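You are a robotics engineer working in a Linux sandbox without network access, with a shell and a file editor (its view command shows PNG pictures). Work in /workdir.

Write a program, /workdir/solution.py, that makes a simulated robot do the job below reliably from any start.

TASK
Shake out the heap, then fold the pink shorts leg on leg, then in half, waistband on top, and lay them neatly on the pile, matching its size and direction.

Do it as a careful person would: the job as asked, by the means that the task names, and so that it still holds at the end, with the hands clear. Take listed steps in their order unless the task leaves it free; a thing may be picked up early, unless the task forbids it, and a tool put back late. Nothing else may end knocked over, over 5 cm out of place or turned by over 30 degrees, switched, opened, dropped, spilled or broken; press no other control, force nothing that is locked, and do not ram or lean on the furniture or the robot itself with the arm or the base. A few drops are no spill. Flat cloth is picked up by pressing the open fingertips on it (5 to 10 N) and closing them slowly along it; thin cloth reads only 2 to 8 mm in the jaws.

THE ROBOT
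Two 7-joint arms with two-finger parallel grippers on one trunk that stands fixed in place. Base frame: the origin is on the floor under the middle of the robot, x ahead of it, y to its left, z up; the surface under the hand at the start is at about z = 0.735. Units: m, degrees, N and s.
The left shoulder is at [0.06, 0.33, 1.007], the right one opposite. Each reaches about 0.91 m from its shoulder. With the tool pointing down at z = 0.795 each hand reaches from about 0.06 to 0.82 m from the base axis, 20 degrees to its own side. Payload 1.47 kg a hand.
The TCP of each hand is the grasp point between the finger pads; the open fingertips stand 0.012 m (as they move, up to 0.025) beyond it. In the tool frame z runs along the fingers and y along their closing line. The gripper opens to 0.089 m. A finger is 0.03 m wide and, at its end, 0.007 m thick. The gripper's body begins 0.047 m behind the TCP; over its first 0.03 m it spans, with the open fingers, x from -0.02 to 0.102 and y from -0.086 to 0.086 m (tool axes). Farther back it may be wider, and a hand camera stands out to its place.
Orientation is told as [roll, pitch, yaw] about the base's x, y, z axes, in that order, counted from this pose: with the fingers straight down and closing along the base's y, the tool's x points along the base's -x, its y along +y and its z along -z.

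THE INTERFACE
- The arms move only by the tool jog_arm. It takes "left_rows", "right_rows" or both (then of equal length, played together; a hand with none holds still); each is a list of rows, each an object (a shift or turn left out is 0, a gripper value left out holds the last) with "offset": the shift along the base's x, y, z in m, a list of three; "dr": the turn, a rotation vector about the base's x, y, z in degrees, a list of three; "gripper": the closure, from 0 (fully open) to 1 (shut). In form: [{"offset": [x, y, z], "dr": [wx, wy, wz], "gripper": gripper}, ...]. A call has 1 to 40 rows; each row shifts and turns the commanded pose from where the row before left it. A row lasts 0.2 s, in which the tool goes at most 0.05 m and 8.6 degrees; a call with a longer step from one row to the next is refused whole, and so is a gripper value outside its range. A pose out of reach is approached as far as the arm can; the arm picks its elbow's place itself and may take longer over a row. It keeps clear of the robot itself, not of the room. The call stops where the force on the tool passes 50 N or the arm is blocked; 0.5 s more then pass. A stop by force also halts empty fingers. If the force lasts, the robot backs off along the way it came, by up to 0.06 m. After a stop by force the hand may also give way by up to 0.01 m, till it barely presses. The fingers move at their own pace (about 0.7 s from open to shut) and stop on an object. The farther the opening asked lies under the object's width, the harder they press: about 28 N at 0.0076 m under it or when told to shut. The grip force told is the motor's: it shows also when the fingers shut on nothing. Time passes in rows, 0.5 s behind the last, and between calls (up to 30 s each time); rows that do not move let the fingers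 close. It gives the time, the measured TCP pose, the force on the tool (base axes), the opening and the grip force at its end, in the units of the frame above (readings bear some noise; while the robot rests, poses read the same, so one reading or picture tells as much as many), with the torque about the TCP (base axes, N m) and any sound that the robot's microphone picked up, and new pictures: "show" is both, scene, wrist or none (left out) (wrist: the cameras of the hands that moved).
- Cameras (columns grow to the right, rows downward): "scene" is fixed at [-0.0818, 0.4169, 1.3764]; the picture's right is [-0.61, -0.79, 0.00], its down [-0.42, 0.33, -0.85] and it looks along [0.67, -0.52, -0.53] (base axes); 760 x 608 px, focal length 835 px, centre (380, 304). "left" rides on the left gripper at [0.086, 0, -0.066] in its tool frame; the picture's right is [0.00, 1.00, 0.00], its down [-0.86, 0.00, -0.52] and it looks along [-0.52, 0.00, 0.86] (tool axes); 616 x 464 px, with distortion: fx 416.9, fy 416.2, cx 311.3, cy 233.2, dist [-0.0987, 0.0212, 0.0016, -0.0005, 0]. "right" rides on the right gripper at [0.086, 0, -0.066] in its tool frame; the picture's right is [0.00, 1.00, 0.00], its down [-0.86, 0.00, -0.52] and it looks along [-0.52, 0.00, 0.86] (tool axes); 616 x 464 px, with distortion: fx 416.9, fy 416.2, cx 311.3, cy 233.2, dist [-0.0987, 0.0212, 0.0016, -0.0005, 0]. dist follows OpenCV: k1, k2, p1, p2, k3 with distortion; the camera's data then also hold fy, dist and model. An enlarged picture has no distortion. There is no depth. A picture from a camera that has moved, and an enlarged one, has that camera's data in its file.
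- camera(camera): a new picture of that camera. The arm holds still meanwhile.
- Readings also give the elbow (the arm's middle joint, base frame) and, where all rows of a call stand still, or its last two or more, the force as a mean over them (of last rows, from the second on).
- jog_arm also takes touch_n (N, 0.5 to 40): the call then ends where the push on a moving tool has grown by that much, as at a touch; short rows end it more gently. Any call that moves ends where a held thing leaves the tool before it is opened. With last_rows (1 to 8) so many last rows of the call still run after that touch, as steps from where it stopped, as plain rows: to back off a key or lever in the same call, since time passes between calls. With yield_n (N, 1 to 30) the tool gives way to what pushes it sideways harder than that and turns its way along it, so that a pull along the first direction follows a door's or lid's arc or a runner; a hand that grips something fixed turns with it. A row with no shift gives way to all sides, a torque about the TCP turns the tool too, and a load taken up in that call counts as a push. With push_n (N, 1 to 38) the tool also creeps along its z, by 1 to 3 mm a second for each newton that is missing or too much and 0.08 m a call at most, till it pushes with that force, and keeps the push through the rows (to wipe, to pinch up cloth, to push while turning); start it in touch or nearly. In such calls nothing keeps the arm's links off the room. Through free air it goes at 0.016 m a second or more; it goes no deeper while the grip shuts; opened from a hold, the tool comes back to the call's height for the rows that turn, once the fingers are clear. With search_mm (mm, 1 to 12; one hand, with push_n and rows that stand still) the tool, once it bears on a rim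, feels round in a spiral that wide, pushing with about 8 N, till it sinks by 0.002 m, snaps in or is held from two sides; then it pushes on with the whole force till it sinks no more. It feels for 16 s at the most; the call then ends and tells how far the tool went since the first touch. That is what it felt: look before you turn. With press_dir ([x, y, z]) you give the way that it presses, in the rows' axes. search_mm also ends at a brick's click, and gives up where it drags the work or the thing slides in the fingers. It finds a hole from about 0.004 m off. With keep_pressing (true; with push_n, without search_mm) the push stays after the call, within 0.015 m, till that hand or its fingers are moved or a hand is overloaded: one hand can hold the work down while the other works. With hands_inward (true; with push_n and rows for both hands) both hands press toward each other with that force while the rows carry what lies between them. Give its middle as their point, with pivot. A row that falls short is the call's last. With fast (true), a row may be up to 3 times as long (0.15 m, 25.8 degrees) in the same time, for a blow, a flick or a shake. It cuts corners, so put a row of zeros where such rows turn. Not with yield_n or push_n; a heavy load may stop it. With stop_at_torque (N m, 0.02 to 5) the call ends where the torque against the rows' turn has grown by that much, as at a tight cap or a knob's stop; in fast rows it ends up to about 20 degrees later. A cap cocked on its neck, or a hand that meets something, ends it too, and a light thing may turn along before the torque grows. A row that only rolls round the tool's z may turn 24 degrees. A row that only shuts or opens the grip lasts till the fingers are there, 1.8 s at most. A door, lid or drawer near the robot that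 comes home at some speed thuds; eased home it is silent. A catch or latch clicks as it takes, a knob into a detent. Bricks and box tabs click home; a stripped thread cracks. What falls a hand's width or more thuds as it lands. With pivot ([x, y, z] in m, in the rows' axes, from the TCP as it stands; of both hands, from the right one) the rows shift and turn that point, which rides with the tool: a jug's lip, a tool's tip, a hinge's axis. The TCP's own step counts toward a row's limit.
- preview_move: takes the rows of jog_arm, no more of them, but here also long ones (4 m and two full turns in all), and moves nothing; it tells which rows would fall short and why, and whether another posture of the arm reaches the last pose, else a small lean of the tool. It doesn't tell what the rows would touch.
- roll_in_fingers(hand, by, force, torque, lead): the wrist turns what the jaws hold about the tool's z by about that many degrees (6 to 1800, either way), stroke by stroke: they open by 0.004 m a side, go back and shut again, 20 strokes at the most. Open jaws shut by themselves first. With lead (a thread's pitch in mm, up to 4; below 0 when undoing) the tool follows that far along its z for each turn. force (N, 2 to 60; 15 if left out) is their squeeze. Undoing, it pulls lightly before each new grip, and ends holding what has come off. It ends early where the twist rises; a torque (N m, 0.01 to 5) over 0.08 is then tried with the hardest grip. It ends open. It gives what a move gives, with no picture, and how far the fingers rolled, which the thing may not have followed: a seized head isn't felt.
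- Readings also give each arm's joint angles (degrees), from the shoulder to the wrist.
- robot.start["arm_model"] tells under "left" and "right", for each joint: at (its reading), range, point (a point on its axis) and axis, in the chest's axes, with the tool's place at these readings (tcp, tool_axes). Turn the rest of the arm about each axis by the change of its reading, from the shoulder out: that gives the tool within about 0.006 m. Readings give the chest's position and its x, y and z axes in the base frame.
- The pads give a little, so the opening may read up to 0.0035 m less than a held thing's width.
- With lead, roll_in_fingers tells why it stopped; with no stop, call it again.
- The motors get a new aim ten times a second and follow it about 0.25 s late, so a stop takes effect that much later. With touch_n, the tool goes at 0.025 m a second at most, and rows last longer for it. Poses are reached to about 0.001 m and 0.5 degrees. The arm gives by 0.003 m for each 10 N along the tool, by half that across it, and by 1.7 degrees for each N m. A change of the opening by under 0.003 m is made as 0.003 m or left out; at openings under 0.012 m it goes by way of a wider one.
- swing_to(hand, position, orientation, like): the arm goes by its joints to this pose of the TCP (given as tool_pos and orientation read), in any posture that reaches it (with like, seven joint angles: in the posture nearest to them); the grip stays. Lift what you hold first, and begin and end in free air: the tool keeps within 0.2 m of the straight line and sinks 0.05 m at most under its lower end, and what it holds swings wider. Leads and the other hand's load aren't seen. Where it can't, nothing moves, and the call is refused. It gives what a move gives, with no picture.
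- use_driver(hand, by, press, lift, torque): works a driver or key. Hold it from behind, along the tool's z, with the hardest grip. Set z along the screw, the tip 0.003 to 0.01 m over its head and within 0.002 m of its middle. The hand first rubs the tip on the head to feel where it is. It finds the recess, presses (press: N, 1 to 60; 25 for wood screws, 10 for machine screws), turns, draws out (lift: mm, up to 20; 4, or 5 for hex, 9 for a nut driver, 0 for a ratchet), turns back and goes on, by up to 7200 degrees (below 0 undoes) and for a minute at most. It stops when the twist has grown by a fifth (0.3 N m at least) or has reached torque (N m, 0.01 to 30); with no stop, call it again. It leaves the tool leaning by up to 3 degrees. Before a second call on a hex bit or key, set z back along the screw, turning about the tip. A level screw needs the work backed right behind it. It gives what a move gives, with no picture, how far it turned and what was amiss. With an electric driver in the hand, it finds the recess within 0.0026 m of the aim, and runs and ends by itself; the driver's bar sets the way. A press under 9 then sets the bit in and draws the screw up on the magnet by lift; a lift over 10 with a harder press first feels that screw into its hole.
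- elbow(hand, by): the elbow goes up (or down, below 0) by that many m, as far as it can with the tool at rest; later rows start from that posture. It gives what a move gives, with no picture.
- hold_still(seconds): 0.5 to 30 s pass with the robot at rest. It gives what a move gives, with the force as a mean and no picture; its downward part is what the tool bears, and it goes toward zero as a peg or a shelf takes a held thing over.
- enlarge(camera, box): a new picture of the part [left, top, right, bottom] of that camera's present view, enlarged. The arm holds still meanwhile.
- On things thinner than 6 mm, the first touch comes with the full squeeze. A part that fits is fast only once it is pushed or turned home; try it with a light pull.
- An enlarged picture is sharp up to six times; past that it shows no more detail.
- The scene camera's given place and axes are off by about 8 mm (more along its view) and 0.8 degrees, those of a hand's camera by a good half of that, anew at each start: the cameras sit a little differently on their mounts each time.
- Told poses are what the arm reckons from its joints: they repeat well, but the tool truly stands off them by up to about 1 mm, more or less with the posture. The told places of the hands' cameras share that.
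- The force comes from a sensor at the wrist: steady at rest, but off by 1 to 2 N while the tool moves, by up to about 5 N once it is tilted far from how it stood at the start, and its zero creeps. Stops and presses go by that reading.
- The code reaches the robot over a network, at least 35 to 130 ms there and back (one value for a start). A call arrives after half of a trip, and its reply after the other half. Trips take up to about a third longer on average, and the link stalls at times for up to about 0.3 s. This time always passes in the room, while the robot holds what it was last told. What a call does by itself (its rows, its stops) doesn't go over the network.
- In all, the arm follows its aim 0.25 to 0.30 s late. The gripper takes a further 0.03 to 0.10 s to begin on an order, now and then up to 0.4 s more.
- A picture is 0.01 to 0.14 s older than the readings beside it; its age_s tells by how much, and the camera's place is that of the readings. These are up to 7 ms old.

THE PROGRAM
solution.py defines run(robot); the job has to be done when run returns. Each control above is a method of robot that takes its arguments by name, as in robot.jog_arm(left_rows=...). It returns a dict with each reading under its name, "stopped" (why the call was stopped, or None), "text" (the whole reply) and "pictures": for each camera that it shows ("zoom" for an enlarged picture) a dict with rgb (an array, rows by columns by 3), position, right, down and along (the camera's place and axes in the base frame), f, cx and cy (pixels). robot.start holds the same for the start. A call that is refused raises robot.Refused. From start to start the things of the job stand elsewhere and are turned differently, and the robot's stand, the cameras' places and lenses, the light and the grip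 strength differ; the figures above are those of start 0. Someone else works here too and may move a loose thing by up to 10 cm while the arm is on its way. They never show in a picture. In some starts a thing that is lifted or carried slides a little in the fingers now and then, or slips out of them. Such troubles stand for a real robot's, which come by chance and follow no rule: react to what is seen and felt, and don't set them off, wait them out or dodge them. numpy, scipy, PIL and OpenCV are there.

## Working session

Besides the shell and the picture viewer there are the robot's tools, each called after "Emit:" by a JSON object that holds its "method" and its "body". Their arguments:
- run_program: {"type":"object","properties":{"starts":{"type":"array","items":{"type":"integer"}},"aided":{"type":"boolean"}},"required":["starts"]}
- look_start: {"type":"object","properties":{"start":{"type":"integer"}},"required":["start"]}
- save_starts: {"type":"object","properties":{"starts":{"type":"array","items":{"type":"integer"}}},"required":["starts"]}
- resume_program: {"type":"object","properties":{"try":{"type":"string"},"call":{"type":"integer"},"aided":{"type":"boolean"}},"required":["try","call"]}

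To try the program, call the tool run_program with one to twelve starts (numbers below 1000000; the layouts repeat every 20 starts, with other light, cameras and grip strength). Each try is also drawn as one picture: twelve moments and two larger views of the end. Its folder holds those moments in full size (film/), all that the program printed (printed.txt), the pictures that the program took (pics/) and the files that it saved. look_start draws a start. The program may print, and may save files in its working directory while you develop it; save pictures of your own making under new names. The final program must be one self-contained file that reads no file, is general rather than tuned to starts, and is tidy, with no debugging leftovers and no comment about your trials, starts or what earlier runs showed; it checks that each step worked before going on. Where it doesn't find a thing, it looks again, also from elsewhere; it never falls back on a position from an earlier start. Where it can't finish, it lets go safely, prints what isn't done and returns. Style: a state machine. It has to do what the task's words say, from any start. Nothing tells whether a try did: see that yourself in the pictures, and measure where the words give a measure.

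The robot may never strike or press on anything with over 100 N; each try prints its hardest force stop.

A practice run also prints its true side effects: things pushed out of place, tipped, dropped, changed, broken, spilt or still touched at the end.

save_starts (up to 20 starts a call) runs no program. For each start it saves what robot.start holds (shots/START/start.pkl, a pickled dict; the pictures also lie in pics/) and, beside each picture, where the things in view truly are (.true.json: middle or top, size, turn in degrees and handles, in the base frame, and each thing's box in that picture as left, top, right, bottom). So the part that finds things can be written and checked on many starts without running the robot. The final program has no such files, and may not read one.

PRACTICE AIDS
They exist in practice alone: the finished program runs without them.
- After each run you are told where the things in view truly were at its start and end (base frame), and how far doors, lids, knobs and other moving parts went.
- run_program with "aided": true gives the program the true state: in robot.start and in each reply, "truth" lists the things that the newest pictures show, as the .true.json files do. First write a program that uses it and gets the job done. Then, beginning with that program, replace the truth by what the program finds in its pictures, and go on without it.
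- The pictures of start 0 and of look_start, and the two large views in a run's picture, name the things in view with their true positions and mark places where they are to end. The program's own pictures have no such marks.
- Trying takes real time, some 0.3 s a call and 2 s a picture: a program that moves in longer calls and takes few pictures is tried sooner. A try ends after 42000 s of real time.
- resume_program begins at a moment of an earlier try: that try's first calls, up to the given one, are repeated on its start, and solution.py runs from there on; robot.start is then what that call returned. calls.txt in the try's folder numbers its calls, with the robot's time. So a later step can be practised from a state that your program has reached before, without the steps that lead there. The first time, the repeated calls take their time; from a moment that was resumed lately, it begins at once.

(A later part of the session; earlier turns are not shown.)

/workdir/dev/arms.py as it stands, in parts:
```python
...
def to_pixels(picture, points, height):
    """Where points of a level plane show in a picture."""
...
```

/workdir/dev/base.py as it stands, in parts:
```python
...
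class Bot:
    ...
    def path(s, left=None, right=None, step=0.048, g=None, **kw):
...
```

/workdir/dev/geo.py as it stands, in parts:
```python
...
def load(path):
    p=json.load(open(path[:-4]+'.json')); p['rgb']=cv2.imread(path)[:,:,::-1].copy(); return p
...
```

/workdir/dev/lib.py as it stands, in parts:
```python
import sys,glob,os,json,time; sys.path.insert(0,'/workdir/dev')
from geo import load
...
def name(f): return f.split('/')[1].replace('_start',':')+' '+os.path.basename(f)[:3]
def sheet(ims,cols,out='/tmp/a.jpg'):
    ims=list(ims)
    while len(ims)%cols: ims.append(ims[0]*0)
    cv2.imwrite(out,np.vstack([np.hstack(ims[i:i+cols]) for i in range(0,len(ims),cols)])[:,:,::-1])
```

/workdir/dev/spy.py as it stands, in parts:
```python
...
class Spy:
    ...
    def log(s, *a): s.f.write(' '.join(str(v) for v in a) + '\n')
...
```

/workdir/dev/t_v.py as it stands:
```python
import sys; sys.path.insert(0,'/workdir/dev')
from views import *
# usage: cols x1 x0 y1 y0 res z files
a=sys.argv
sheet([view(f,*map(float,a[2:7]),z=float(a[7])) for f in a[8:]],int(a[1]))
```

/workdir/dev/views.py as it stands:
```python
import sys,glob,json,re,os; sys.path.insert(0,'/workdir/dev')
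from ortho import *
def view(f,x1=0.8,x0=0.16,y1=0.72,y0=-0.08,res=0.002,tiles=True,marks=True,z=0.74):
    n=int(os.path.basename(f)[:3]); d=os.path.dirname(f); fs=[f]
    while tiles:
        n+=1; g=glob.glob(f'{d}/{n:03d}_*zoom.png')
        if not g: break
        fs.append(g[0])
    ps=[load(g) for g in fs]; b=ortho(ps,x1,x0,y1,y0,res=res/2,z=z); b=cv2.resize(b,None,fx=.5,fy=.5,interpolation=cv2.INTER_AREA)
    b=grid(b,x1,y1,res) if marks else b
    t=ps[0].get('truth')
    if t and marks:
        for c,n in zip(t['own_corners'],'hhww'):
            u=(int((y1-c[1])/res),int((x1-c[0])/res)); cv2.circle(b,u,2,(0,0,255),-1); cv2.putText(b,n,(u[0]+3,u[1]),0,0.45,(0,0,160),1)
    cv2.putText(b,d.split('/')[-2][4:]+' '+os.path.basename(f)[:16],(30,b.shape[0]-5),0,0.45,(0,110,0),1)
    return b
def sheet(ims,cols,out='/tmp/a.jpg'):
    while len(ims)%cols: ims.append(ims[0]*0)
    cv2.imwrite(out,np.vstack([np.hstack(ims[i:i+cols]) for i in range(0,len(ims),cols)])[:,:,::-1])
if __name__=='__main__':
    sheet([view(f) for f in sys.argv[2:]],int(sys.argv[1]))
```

View /tmp/a.jpg

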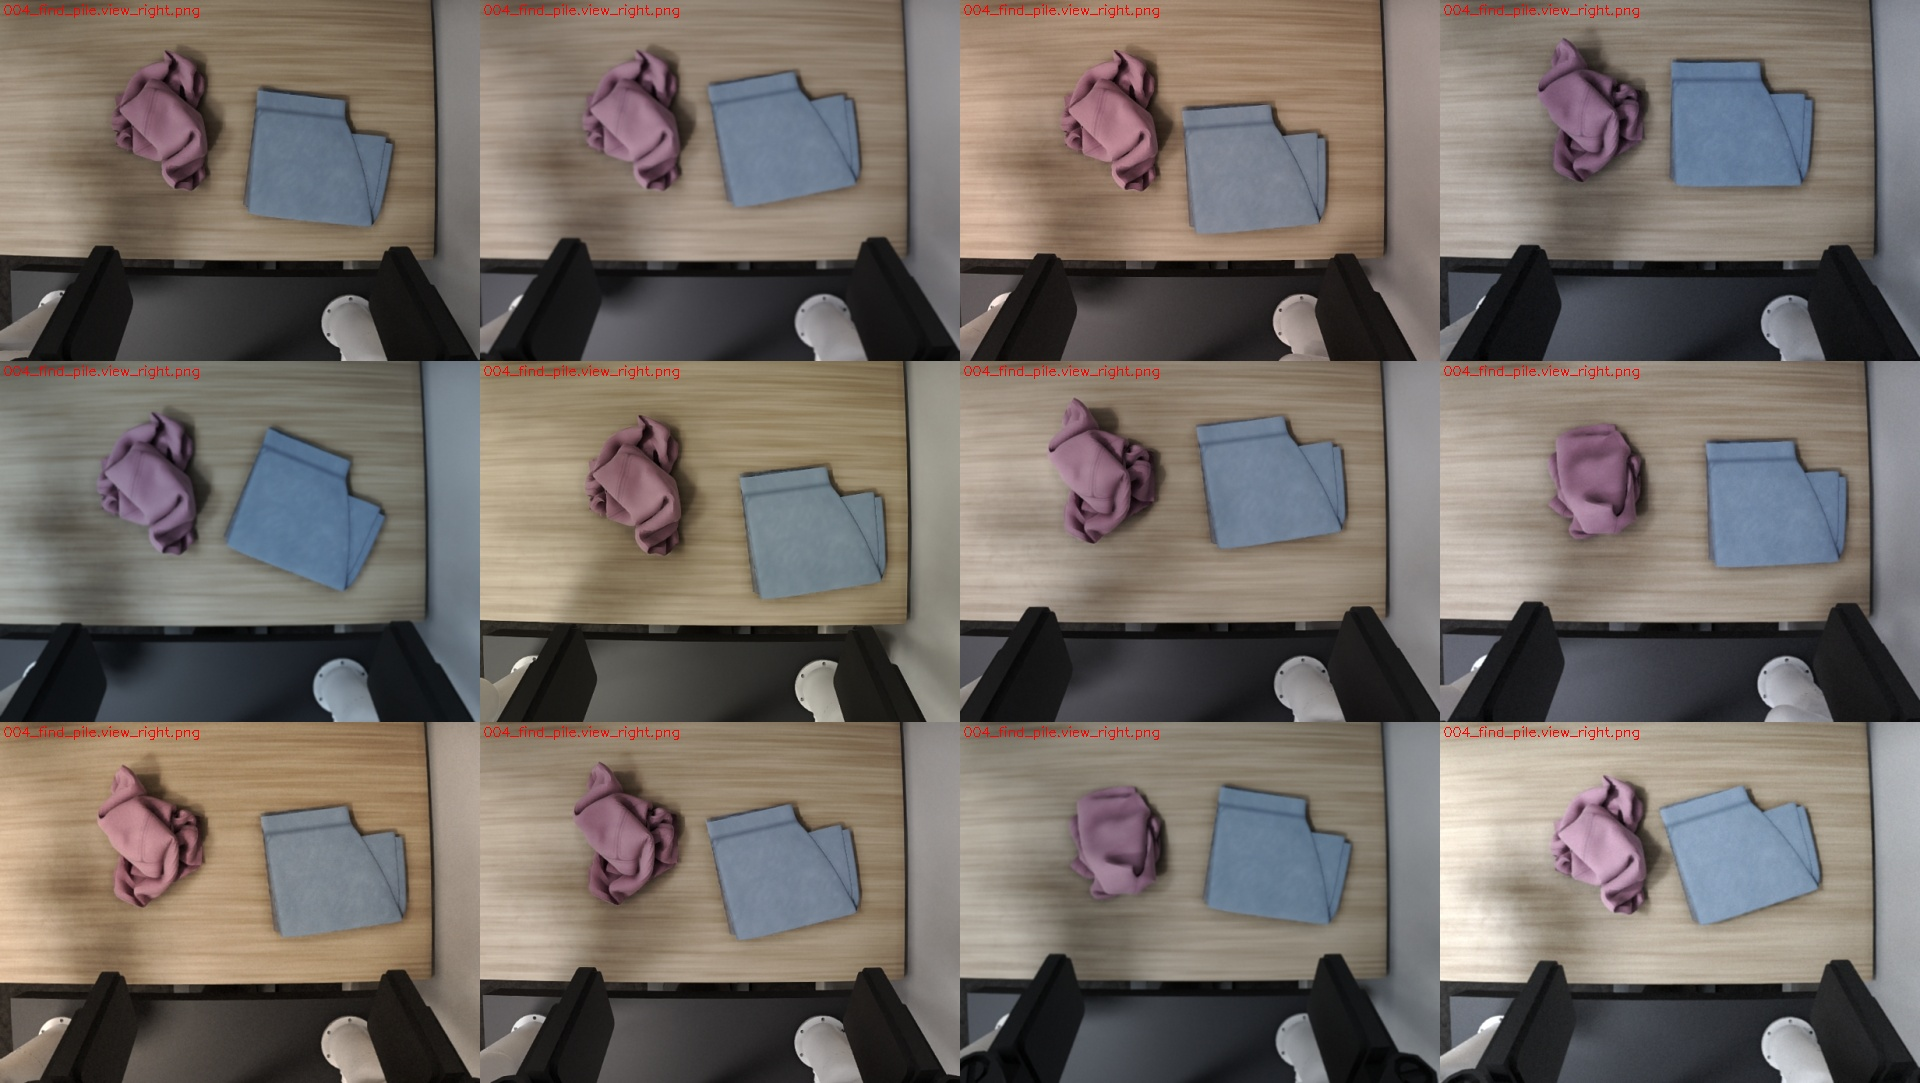

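```bash
cd /workdir; cat dev/geo.py; cat > /tmp/c.py <<'E'
import sys; sys.path.insert(0,'/workdir/dev')
from lib import *
import matplotlib; matplotlib.use('Agg')
E
python3 /tmp/c.py; cat > /tmp/c.py <<'E'
import sys; sys.path.insert(0,'/workdir/dev')
from lib import *
fs=sorted(glob.glob('runs/012_start*/my/004_find_pile*right.png'))+sorted(glob.glob('runs/011_start*/my/004*right.png'))
ims=[]
for f in fs:
    p=load(f); rgb=cv2.GaussianBlur(p['rgb'],(0,0),0.8).astype(np.float32)+4
    xs,ys=np.mgrid[0.21:0.9:0.003,-0.52:0.8:0.003]; px_=to_pixels(p,np.dstack([xs,ys]),0.74); ok=np.all((px_>2)&(px_<[613,461]),1); px_=px_[ok].astype(int)
    v=rgb[px_[:,1],px_[:,0]]; v=v[v.sum(1)>90]
    a=np.log(v[:,0]/v[:,1]); b=np.log(v[:,2]/v[:,1]); t=b<np.percentile(b,50); t0=np.median(a[t]),np.median(b[t])
    H=np.histogram2d(b-t0[1],a-t0[0],bins=150,range=[[-0.3,0.9],[-0.6,0.6]])[0][::-1]
    im=cv2.resize(np.clip(np.log1p(H)*60,0,255).astype(np.uint8),None,fx=2,fy=2,interpolation=0); im=np.dstack([im]*3)
    for k in range(1,12): im[k*25,::4]=(0,120,0); im[::4,k*25]=(0,120,0)
    im[225,::2]=(255,0,0); im[::2,150]=(255,0,0)
    cv2.putText(im,name(f)+' %.2f %.2f'%t0,(3,290),0,0.5,(255,255,0),1); ims.append(im)
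sheet(ims,6)
E
python3 /tmp/c.py
```

```text
import json, numpy as np, cv2
def load(path):
    p=json.load(open(path[:-4]+'.json')); p['rgb']=cv2.imread(path)[:,:,::-1].copy(); return p
def K(p): return np.array([[p['f'],0,p['cx']],[0,p.get('fy',p['f']),p['cy']],[0,0,1.]])
def RC(p): return np.column_stack([p['right'],p['down'],p['along']])
def rays(p,uv):
    uv=np.array(uv,float).reshape(-1,1,2)
    n=cv2.undistortPoints(uv,K(p),np.array(p.get('dist',[0]*5),float)).reshape(-1,2)
    return np.c_[n,np.ones(len(n))]@RC(p).T
def hit(p,uv,axis,val):
    d=rays(p,uv); o=np.array(p['position']); return o+d*((val-o[axis])/d[:,axis])[:,None]
def proj(p,X):
    c=(np.array(X,float).reshape(-1,3)-p['position'])@RC(p)
    return cv2.projectPoints(c,np.zeros(3),np.zeros(3),K(p),np.array(p.get('dist',[0]*5),float))[0].reshape(-1,2)Traceback (most recent call last):
  File "/tmp/c.py", line 3, in <module>
    import matplotlib; matplotlib.use('Agg')
    ^^^^^^^^^^^^^^^^^
ModuleNotFoundError: No module named 'matplotlib'
```

View /tmp/a.jpg

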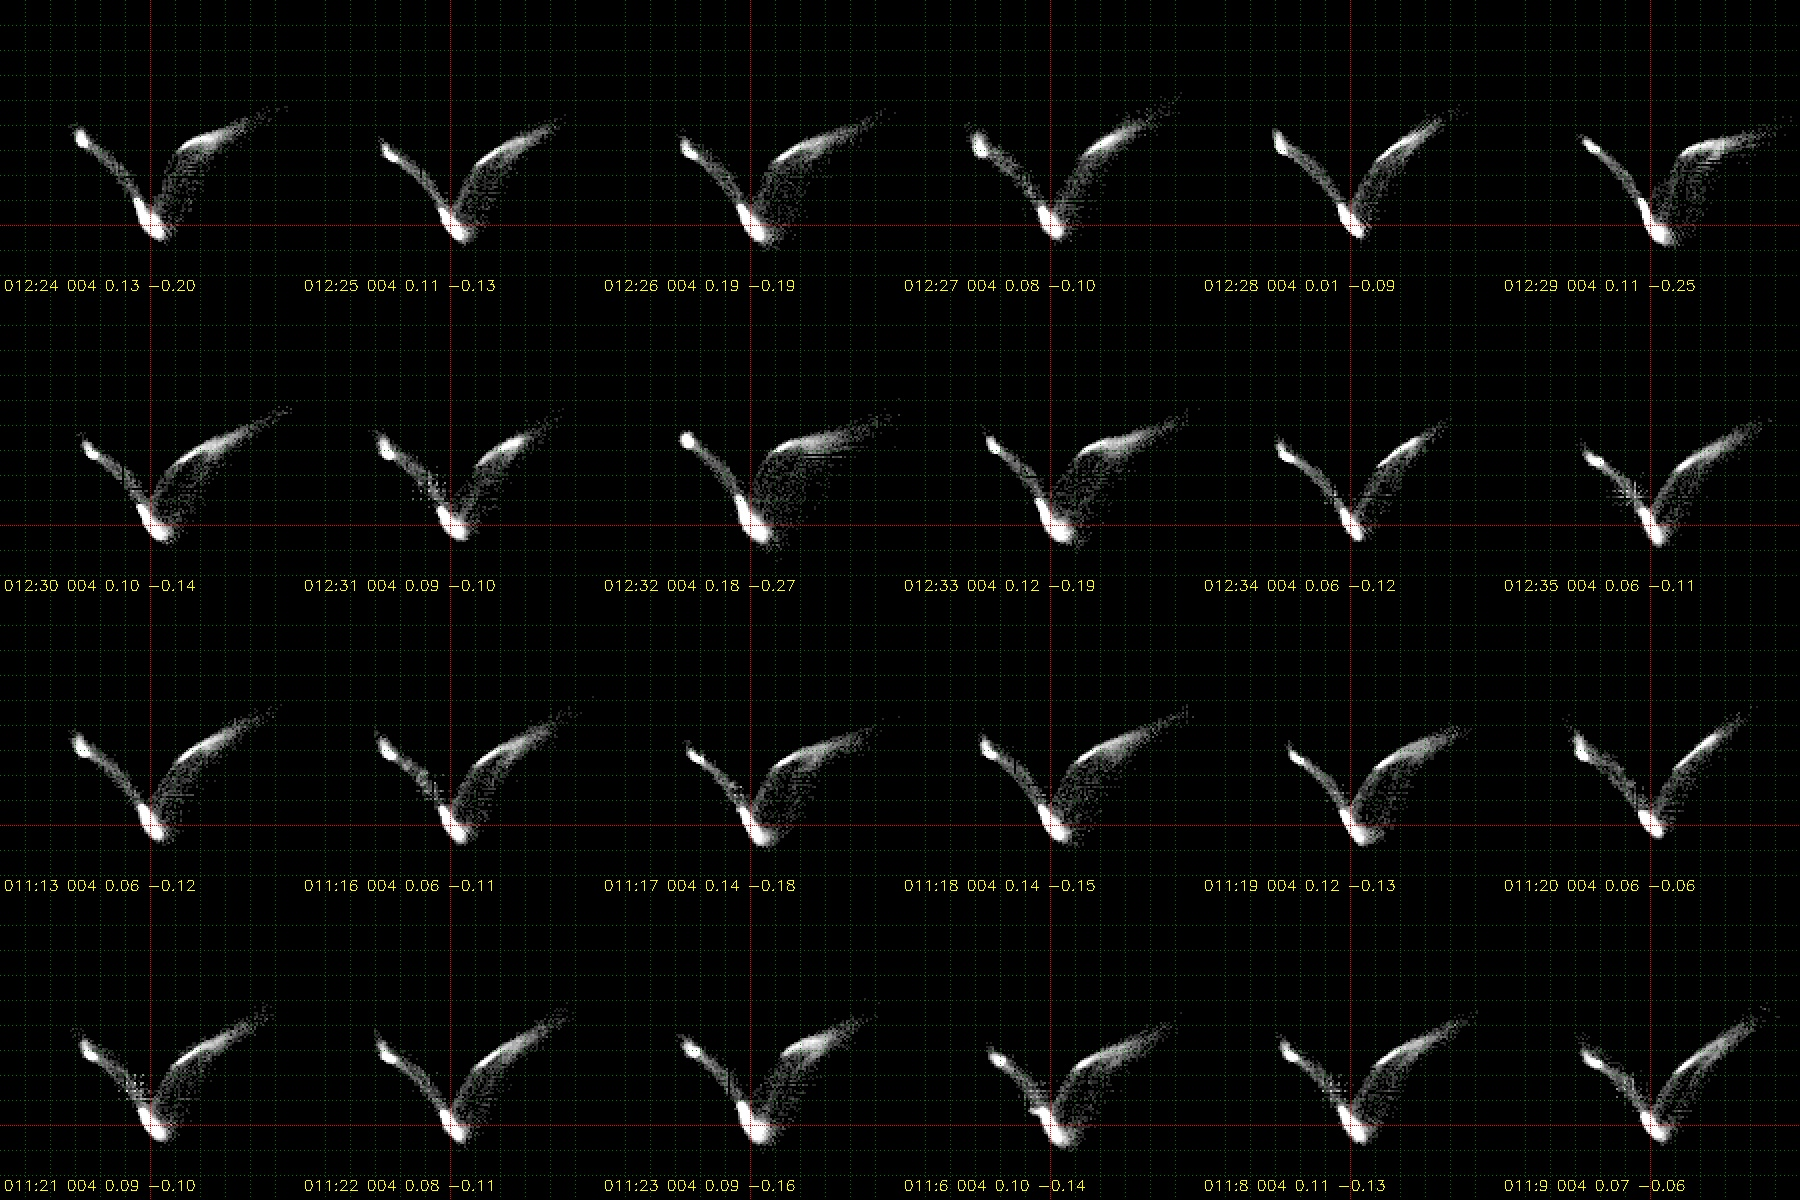

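```bash
cd /workdir; for s in 27 28 30 24; do echo == $s; grep -n -m1 -B22 -A16 ">> check_strip" runs/012_start$s/log.txt | grep -v truth | cut -c1-250; done
```

```text
== 27
216-    r [0.4202, -0.1404, 1.0505] [-180, 0, 0] w 0.0887 F [0.5, 0.0, -0.1] q [-26, -21, 45, 117, 15, 78, 13] e [0.01, -0.26, 1.29]
218-#92 fold_legs.pinch  t=135.9 real=2479 
219-    l [0.6953, 0.4458, 0.7711] [181, 0, 0] w 0.042 F [0.3, -0.6, 0.9] q [1, 48, -16, 80, 15, 53, -17] e [0.31, 0.34, 1.16]
220-    r [0.3351, 0.2537, 0.7693] [-154, 0, 0] w 0.0424 F [0.2, -0.3, 0.2] q [34, 58, 45, 77, -43, 61, 60] e [0.26, -0.15, 1.13]
222-#93 fold_legs.pinch  t=138.9 real=2546 
223-    l [0.6972, 0.4303, 0.7639] [181, 0, 0] w 0.0068 F [-0.2, 1.5, 7.0] q [3, 49, -16, 80, 15, 51, -16] e [0.31, 0.33, 1.16]
224-    r [0.3296, 0.2701, 0.762] [-154, 0, 0] w 0.0055 F [0.8, -2.1, 7.2] q [38, 60, 43, 73, -43, 62, 61] e [0.25, -0.13, 1.12]
226-#95 fold_legs.turn_over  t=142.9 real=2634 
227-    l [0.7066, 0.1129, 0.7735] [181, 0, 0] w 0.0036 F [-0.7, -0.3, 7.6] q [25, 56, -11, 65, 11, 59, 14] e [0.31, 0.22, 1.13]
228-    r [0.29, -0.038, 0.7678] [-160, -1, 0] w 0.0025 F [0.5, -0.2, 0.7] q [-15, 15, 62, 147, -27, 29, 52] e [0.17, -0.31, 1.28]
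230-#96 release.set_opening  t=145.1 real=2689 
231-    l [0.7065, 0.1124, 0.7739] [181, 0, 0] w 0.0405 F [-0.2, -0.4, 0.4] q [25, 56, -11, 65, 11, 59, 14] e [0.31, 0.22, 1.13]
232-    r [0.2902, -0.0379, 0.7681] [-160, -1, 0] w 0.0395 F [0.2, -0.2, 0.0] q [-15, 14, 63, 147, -27, 29, 52] e [0.17, -0.31, 1.28]
234-#98 fold_legs.release  t=148.2 real=2737 
235-    l [0.705, 0.0793, 0.8733] [181, 2, -1] w 0.0405 F [-0.2, -0.1, 0.4] q [28, 50, -12, 58, 10, 69, 18] e [0.29, 0.22, 1.15]
236-    r [0.29, -0.0725, 0.88] [-160, 0, 0] w 0.0395 F [0.0, -0.4, 0.0] q [-74, 29, 123, 147, -30, 53, 52] e [0.13, -0.43, 1.28]
238:>> check_strip
239-#100 check_strip  t=149.6 real=2742 STOP stopped in row 4 (right hand): the arm was blocked; the commanded pose is now the measured one
240-    l [0.6094, 0.2096, 0.923] [181, 1, 0] w 0.0405 F [0.1, 3.9, 2.0] q [26, 19, -15, 100, 5, 59, 10] e [0.2, 0.28, 1.27]
241-    r [0.3441, -0.0968, 0.9559] [-168, 0, 0] w 0.0395 F [-2.1, 1.1, 0.7] q [-79, 34, 126, 136, -29, 68, 51] e [0.13, -0.46, 1.27]
242-    ! the right forearm leant on something, up to 67 N
243-    ! hardest press of base, trunk or arm so far: 65 N
245->> spy AttributeError("'NoneType' object has no attribute 'skew'")
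246->> Setback in check_strip: stopped in row 4 (right hand): the arm was blocked; the commanded pose is now the measured one
247-#101 withdraw.set_opening  t=152.5 real=2748 
248-    l [0.6157, 0.2133, 0.932] [181, 2, 0] w 0.0604 F [-0.1, -0.1, 0.3] q [25, 19, -15, 98, 6, 61, 8] e [0.2, 0.28, 1.26]
249-    r [0.3461, -0.098, 0.9577] [-168, 0, 0] w 0.0395 F [-0.4, -0.5, 0.2] q [-79, 34, 126, 136, -29, 68, 52] e [0.13, -0.46, 1.27]
250-    ! the right forearm leant on something, up to 58 N
251-    ! hardest press of base, trunk or arm so far: 65 N
253-#103 let_go.withdraw  t=154.2 real=2752 
254-    l [0.4147, 0.5111, 1.0408] [180, 0, 0] w 0.0604 F [-0.7, 0.1, 0.2] q [8, -18, -31, 120, -9, 75, -18] e [0.01, 0.36, 1.3]
== 28
271-    r [0.4218, -0.1397, 1.0502] [-180, 0, 0] w 0.0887 F [0.3, 0.4, 0.2] q [-20, -18, 41, 117, 12, 77, 16] e [0.02, -0.28, 1.3]
273-#115 fold_legs.pinch  t=168.1 real=3018 
274-    l [0.6701, 0.442, 0.7707] [178, 0, 0] w 0.0425 F [-0.2, 0.5, 0.3] q [7, 45, -22, 88, 21, 50, -24] e [0.3, 0.32, 1.18]
275-    r [0.2821, 0.306, 0.7699] [-159, 0, 0] w 0.0419 F [0.1, 0.4, 0.3] q [46, 62, 42, 66, -41, 65, 69] e [0.23, -0.1, 1.11]
277-#116 fold_legs.pinch  t=171.7 real=3097 
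278-    l [0.6713, 0.4274, 0.7631] [178, 0, 0] w 0.0085 F [-0.4, 2.5, 7.2] q [8, 45, -22, 89, 20, 49, -23] e [0.3, 0.31, 1.18]
279-    r [0.277, 0.3234, 0.7623] [-160, 1, 0] w 0.0104 F [1.0, -1.8, 6.8] q [50, 66, 41, 60, -41, 66, 68] e [0.22, -0.09, 1.09]
281-#118 fold_legs.turn_over  t=175.6 real=3198 
282-    l [0.6627, 0.1186, 0.7712] [178, 0, 0] w 0.0043 F [-2.4, 0.1, 5.5] q [32, 47, -18, 82, 17, 52, 7] e [0.28, 0.21, 1.17]
283-    r [0.2394, -0.0024, 0.768] [-164, -1, 0] w 0.0101 F [1.9, 0.7, 0.7] q [-4, 14, 62, 147, -27, 28, 65] e [0.16, -0.29, 1.28]
285-#119 release.set_opening  t=177.7 real=3259 
286-    l [0.6618, 0.1185, 0.7713] [178, 0, 0] w 0.0396 F [-0.2, 0.5, 0.3] q [32, 47, -18, 82, 17, 52, 7] e [0.28, 0.21, 1.17]
287-    r [0.2394, -0.0024, 0.7669] [-164, -1, 0] w 0.04 F [0.1, 0.2, 0.5] q [-4, 15, 61, 147, -27, 28, 65] e [0.16, -0.29, 1.28]
289-#121 fold_legs.release  t=179.8 real=3298 
290-    l [0.6603, 0.0852, 0.8754] [178, 0, 0] w 0.0396 F [-0.1, 0.6, -0.2] q [35, 41, -19, 74, 14, 66, 12] e [0.26, 0.21, 1.19]
291-    r [0.2379, -0.0373, 0.8808] [-164, 0, 0] w 0.04 F [0.6, 0.2, -0.2] q [-66, 29, 125, 148, -28, 53, 65] e [0.14, -0.42, 1.28]
293:>> check_strip
294-#123 check_strip  t=181.1 real=3301 STOP stopped in row 4 (right hand): the arm was blocked (forearm on something outside); the commanded pose is now the measured one
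295-    l [0.5904, 0.2149, 0.9315] [180, 1, 0] w 0.0396 F [2.5, 6.2, 7.2] q [34, 16, -24, 104, 7, 60, 6] e [0.18, 0.28, 1.27]
296-    r [0.3181, -0.0809, 0.9577] [-171, 0, 0] w 0.04 F [-0.8, 1.2, 0.5] q [-75, 36, 127, 137, -29, 69, 60] e [0.14, -0.46, 1.26]
297-    ! the right forearm leant on something, up to 34 N
299->> spy AttributeError("'NoneType' object has no attribute 'skew'")
300->> Setback in check_strip: stopped in row 4 (right hand): the arm was blocked (forearm on something outside); the commanded pose is now the measured one
301-#124 withdraw.set_opening  t=183.1 real=3308 
302-    l [0.5916, 0.2144, 0.9314] [180, 1, 0] w 0.0596 F [0.0, 0.6, 0.2] q [33, 16, -23, 103, 7, 60, 7] e [0.18, 0.28, 1.27]
303-    r [0.3196, -0.0825, 0.9568] [-171, 0, 0] w 0.04 F [0.4, 0.2, 0.0] q [-75, 36, 127, 137, -29, 69, 60] e [0.14, -0.46, 1.26]
305-#126 let_go.withdraw  t=184.7 real=3312 
306-    l [0.4154, 0.5098, 1.0423] [179, 0, 0] w 0.0596 F [0.0, 0.4, 0.6] q [19, -20, -39, 120, -12, 76, -16] e [0.01, 0.38, 1.3]
307-    r [0.3195, -0.0822, 0.9568] [-171, 0, 0] w 0.04 F [0.4, 0.4, 0.0] q [-75, 36, 127, 137, -29, 69, 60] e [0.14, -0.46, 1.26]
308-    ! the right forearm leant on something, up to 8 N
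== 30
298-    r [0.4198, -0.1402, 1.0507] [-180, 0, 0] w 0.0888 F [-0.4, -0.2, -0.1] q [-25, -21, 44, 117, 15, 78, 14] e [0.01, -0.27, 1.29]
300-#125 fold_legs.pinch  t=173.1 real=2910 
301-    l [0.6903, 0.4375, 0.7701] [179, 0, 0] w 0.0419 F [-0.4, -0.5, -0.5] q [7, 48, -23, 82, 21, 53, -22] e [0.31, 0.32, 1.16]
302-    r [0.3199, 0.2716, 0.7696] [-156, 0, 0] w 0.0419 F [0.4, 0.0, -0.1] q [38, 59, 44, 74, -43, 63, 64] e [0.25, -0.13, 1.12]
304-#126 fold_legs.pinch  t=176.1 real=2977 
305-    l [0.6921, 0.4221, 0.7634] [179, 1, 0] w 0.0083 F [-0.5, 1.8, 7.3] q [8, 49, -22, 82, 21, 51, -21] e [0.31, 0.31, 1.16]
306-    r [0.3152, 0.2879, 0.7616] [-156, 0, 0] w 0.0056 F [1.2, -1.8, 7.8] q [41, 62, 43, 69, -42, 63, 63] e [0.24, -0.12, 1.11]
308-#128 fold_legs.turn_over  t=180.0 real=3057 
309-    l [0.6967, 0.1009, 0.7704] [179, 0, 0] w 0.0073 F [-2.3, -1.7, 4.4] q [30, 56, -17, 67, 17, 59, 10] e [0.3, 0.2, 1.13]
310-    r [0.2701, -0.0243, 0.7683] [-163, 0, 0] w 0.0036 F [1.5, -0.1, 3.2] q [-12, 14, 63, 148, -28, 28, 59] e [0.16, -0.3, 1.28]
312-#129 release.set_opening  t=182.1 real=3117 
313-    l [0.6963, 0.0999, 0.7711] [179, 0, 0] w 0.0399 F [-0.4, -0.6, -0.2] q [30, 56, -17, 67, 17, 59, 10] e [0.3, 0.2, 1.13]
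314-    r [0.2699, -0.0247, 0.7672] [-163, 0, 0] w 0.0396 F [-0.2, -0.2, 0.4] q [-11, 14, 63, 148, -29, 28, 60] e [0.16, -0.3, 1.28]
316-#131 fold_legs.release  t=184.1 real=3161 
317-    l [0.6942, 0.0685, 0.8752] [179, 0, 0] w 0.0399 F [-0.3, -0.4, -0.2] q [31, 52, -18, 55, 14, 74, 15] e [0.29, 0.21, 1.14]
318-    r [0.2693, -0.0595, 0.8803] [-163, 0, 0] w 0.0396 F [-0.4, 0.1, 0.5] q [-71, 29, 124, 148, -30, 54, 59] e [0.14, -0.43, 1.28]
320:>> check_strip
321-#133 check_strip  t=185.7 real=3166 STOP stopped in row 4 (right hand): the arm was blocked (forearm on something outside); the commanded pose is now the measured one
322-    l [0.5859, 0.2452, 0.9458] [181, 2, 0] w 0.0399 F [0.5, 8.0, 5.6] q [33, 13, -26, 106, 6, 60, 5] e [0.17, 0.29, 1.28]
323-    r [0.3507, -0.0981, 0.979] [-172, 1, 0] w 0.0396 F [-0.9, -0.6, 1.0] q [-79, 34, 127, 133, -28, 71, 55] e [0.13, -0.46, 1.27]
324-    ! the right forearm leant on something, up to 66 N
325-    ! hardest press of base, trunk or arm so far: 64 N
327->> spy AttributeError("'NoneType' object has no attribute 'skew'")
328->> Setback in check_strip: stopped in row 4 (right hand): the arm was blocked (forearm on something outside); the commanded pose is now the measured one
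329-#134 withdraw.set_opening  t=186.3 real=3168 STOP stopped in row 1 (right hand): the arm was blocked; the commanded pose is now the measured one
330-    l [0.5849, 0.2309, 0.9413] [179, 1, -1] w 0.0601 F [0.0, -0.3, 0.3] q [33, 13, -24, 105, 7, 60, 5] e [0.17, 0.28, 1.28]
331-    r [0.3536, -0.0993, 0.9783] [-172, 1, 0] w 0.0396 F [-0.3, -0.1, 0.3] q [-79, 34, 127, 133, -28, 71, 55] e [0.13, -0.46, 1.27]
332-    ! the right forearm leant on something, up to 43 N
333-    ! hardest press of base, trunk or arm so far: 64 N
335->> Setback while letting go: stopped in row 1 (right hand): the arm was blocked; the commanded pose is now the measured one
336-#135 withdraw.set_opening  t=187.3 real=3172 
== 24
216-    r [0.4212, -0.1396, 1.0497] [-180, 0, 0] w 0.089 F [0.2, 0.0, -0.3] q [20, -13, 6, 117, 1, 76, 26] e [0.04, -0.33, 1.3]
218-#92 fold_legs.pinch  t=132.2 real=2405 
219-    l [0.6757, 0.4378, 0.7695] [179, 0, 0] w 0.0419 F [0.2, -0.3, 0.1] q [8, 46, -24, 86, 22, 51, -24] e [0.31, 0.31, 1.17]
220-    r [0.3029, 0.277, 0.7694] [-157, 0, 0] w 0.0416 F [0.0, 0.0, -0.4] q [53, 51, 21, 76, -20, 55, 56] e [0.2, -0.11, 1.15]
222-#93 fold_legs.pinch  t=135.8 real=2487 
223-    l [0.6776, 0.421, 0.7626] [179, 0, 0] w 0.0067 F [0.1, 2.3, 7.2] q [9, 46, -23, 87, 22, 50, -22] e [0.31, 0.31, 1.17]
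224-    r [0.2978, 0.2948, 0.7629] [-157, 0, 1] w 0.0032 F [1.0, -0.9, 7.1] q [55, 55, 20, 71, -20, 56, 56] e [0.2, -0.1, 1.14]
226-#95 fold_legs.turn_over  t=140.2 real=2583 
227-    l [0.6707, 0.1049, 0.7708] [179, 0, -1] w 0.0045 F [-1.1, 0.5, 5.2] q [33, 50, -19, 78, 18, 54, 8] e [0.28, 0.2, 1.16]
228-    r [0.2524, -0.013, 0.7678] [-165, 0, 0] w 0.0029 F [1.8, 0.7, 3.1] q [33, 6, 23, 149, -6, 25, 48] e [0.12, -0.27, 1.29]
230-#96 release.set_opening  t=142.4 real=2628 
231-    l [0.6706, 0.1051, 0.7718] [179, 0, -1] w 0.039 F [-0.3, 0.0, 0.7] q [33, 50, -19, 78, 18, 54, 8] e [0.28, 0.2, 1.16]
232-    r [0.2513, -0.014, 0.7669] [-165, 0, 0] w 0.0397 F [0.3, 0.8, 0.4] q [33, 6, 23, 149, -6, 25, 48] e [0.12, -0.27, 1.29]
234-#98 fold_legs.release  t=145.0 real=2666 
235-    l [0.6689, 0.0701, 0.8752] [179, 0, 0] w 0.0397 F [-0.2, -0.1, 0.4] q [35, 45, -19, 68, 14, 68, 14] e [0.27, 0.2, 1.18]
236-    r [0.2506, -0.0488, 0.8802] [-165, 0, 0] w 0.04 F [0.1, 0.2, -0.3] q [33, -19, 22, 150, 9, 48, 33] e [0.01, -0.34, 1.3]
238:>> check_strip
239-#100 check_strip  t=147.4 real=2672 
240-    l [0.5004, 0.3484, 0.9796] [180, 0, 0] w 0.039 F [-0.1, 0.1, 0.4] q [29, -6, -30, 121, -3, 64, 0] e [0.08, 0.35, 1.3]
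241-    r [0.4204, -0.1407, 1.0493] [-180, 0, 0] w 0.04 F [0.2, 0.2, -0.2] q [19, -14, 7, 117, 1, 76, 26] e [0.04, -0.33, 1.3]
243-#102 check_strip.view  t=149.7 real=2679 
244-    l [0.4192, 0.5214, 1.0505] [180, 0, 0] w 0.089 F [-0.1, -0.1, 0.2] q [21, -19, -42, 117, -13, 77, -16] e [0.01, 0.39, 1.3]
245-    r [0.3401, -0.1002, 1.3605] [-180, 31, 0] w 0.089 F [0.5, 0.4, -0.2] q [18, -22, 22, 79, -11, 97, 37] e [-0.01, -0.33, 1.3]
247-#103 check_strip.chart enlarge t=149.7 real=2680 
249-#104 check_strip.chart enlarge t=149.7 real=2681 
251->> strip [2.643, 0.47, 0.305, 0.113, 0.0, 0.183, 0.021]
252->> fold_in_half
253-#106 fold_in_half.pinch  t=153.0 real=2695 
254-    l [0.4393, 0.2041, 0.7671] [271, 0, 0] w 0.0602 F [-0.3, 0.1, 0.4] q [23, 10, -4, 143, 1, 26, 108] e [0.16, 0.29, 1.29]
```

```bash
cd /workdir; python3 dev/t_v.py 5 0.78 0.16 0.62 -0.08 0.0018 0.742 $(ls runs/012_start*/my/*fold_legs.view_left.png | head -25)
```

```text
(no output)
```

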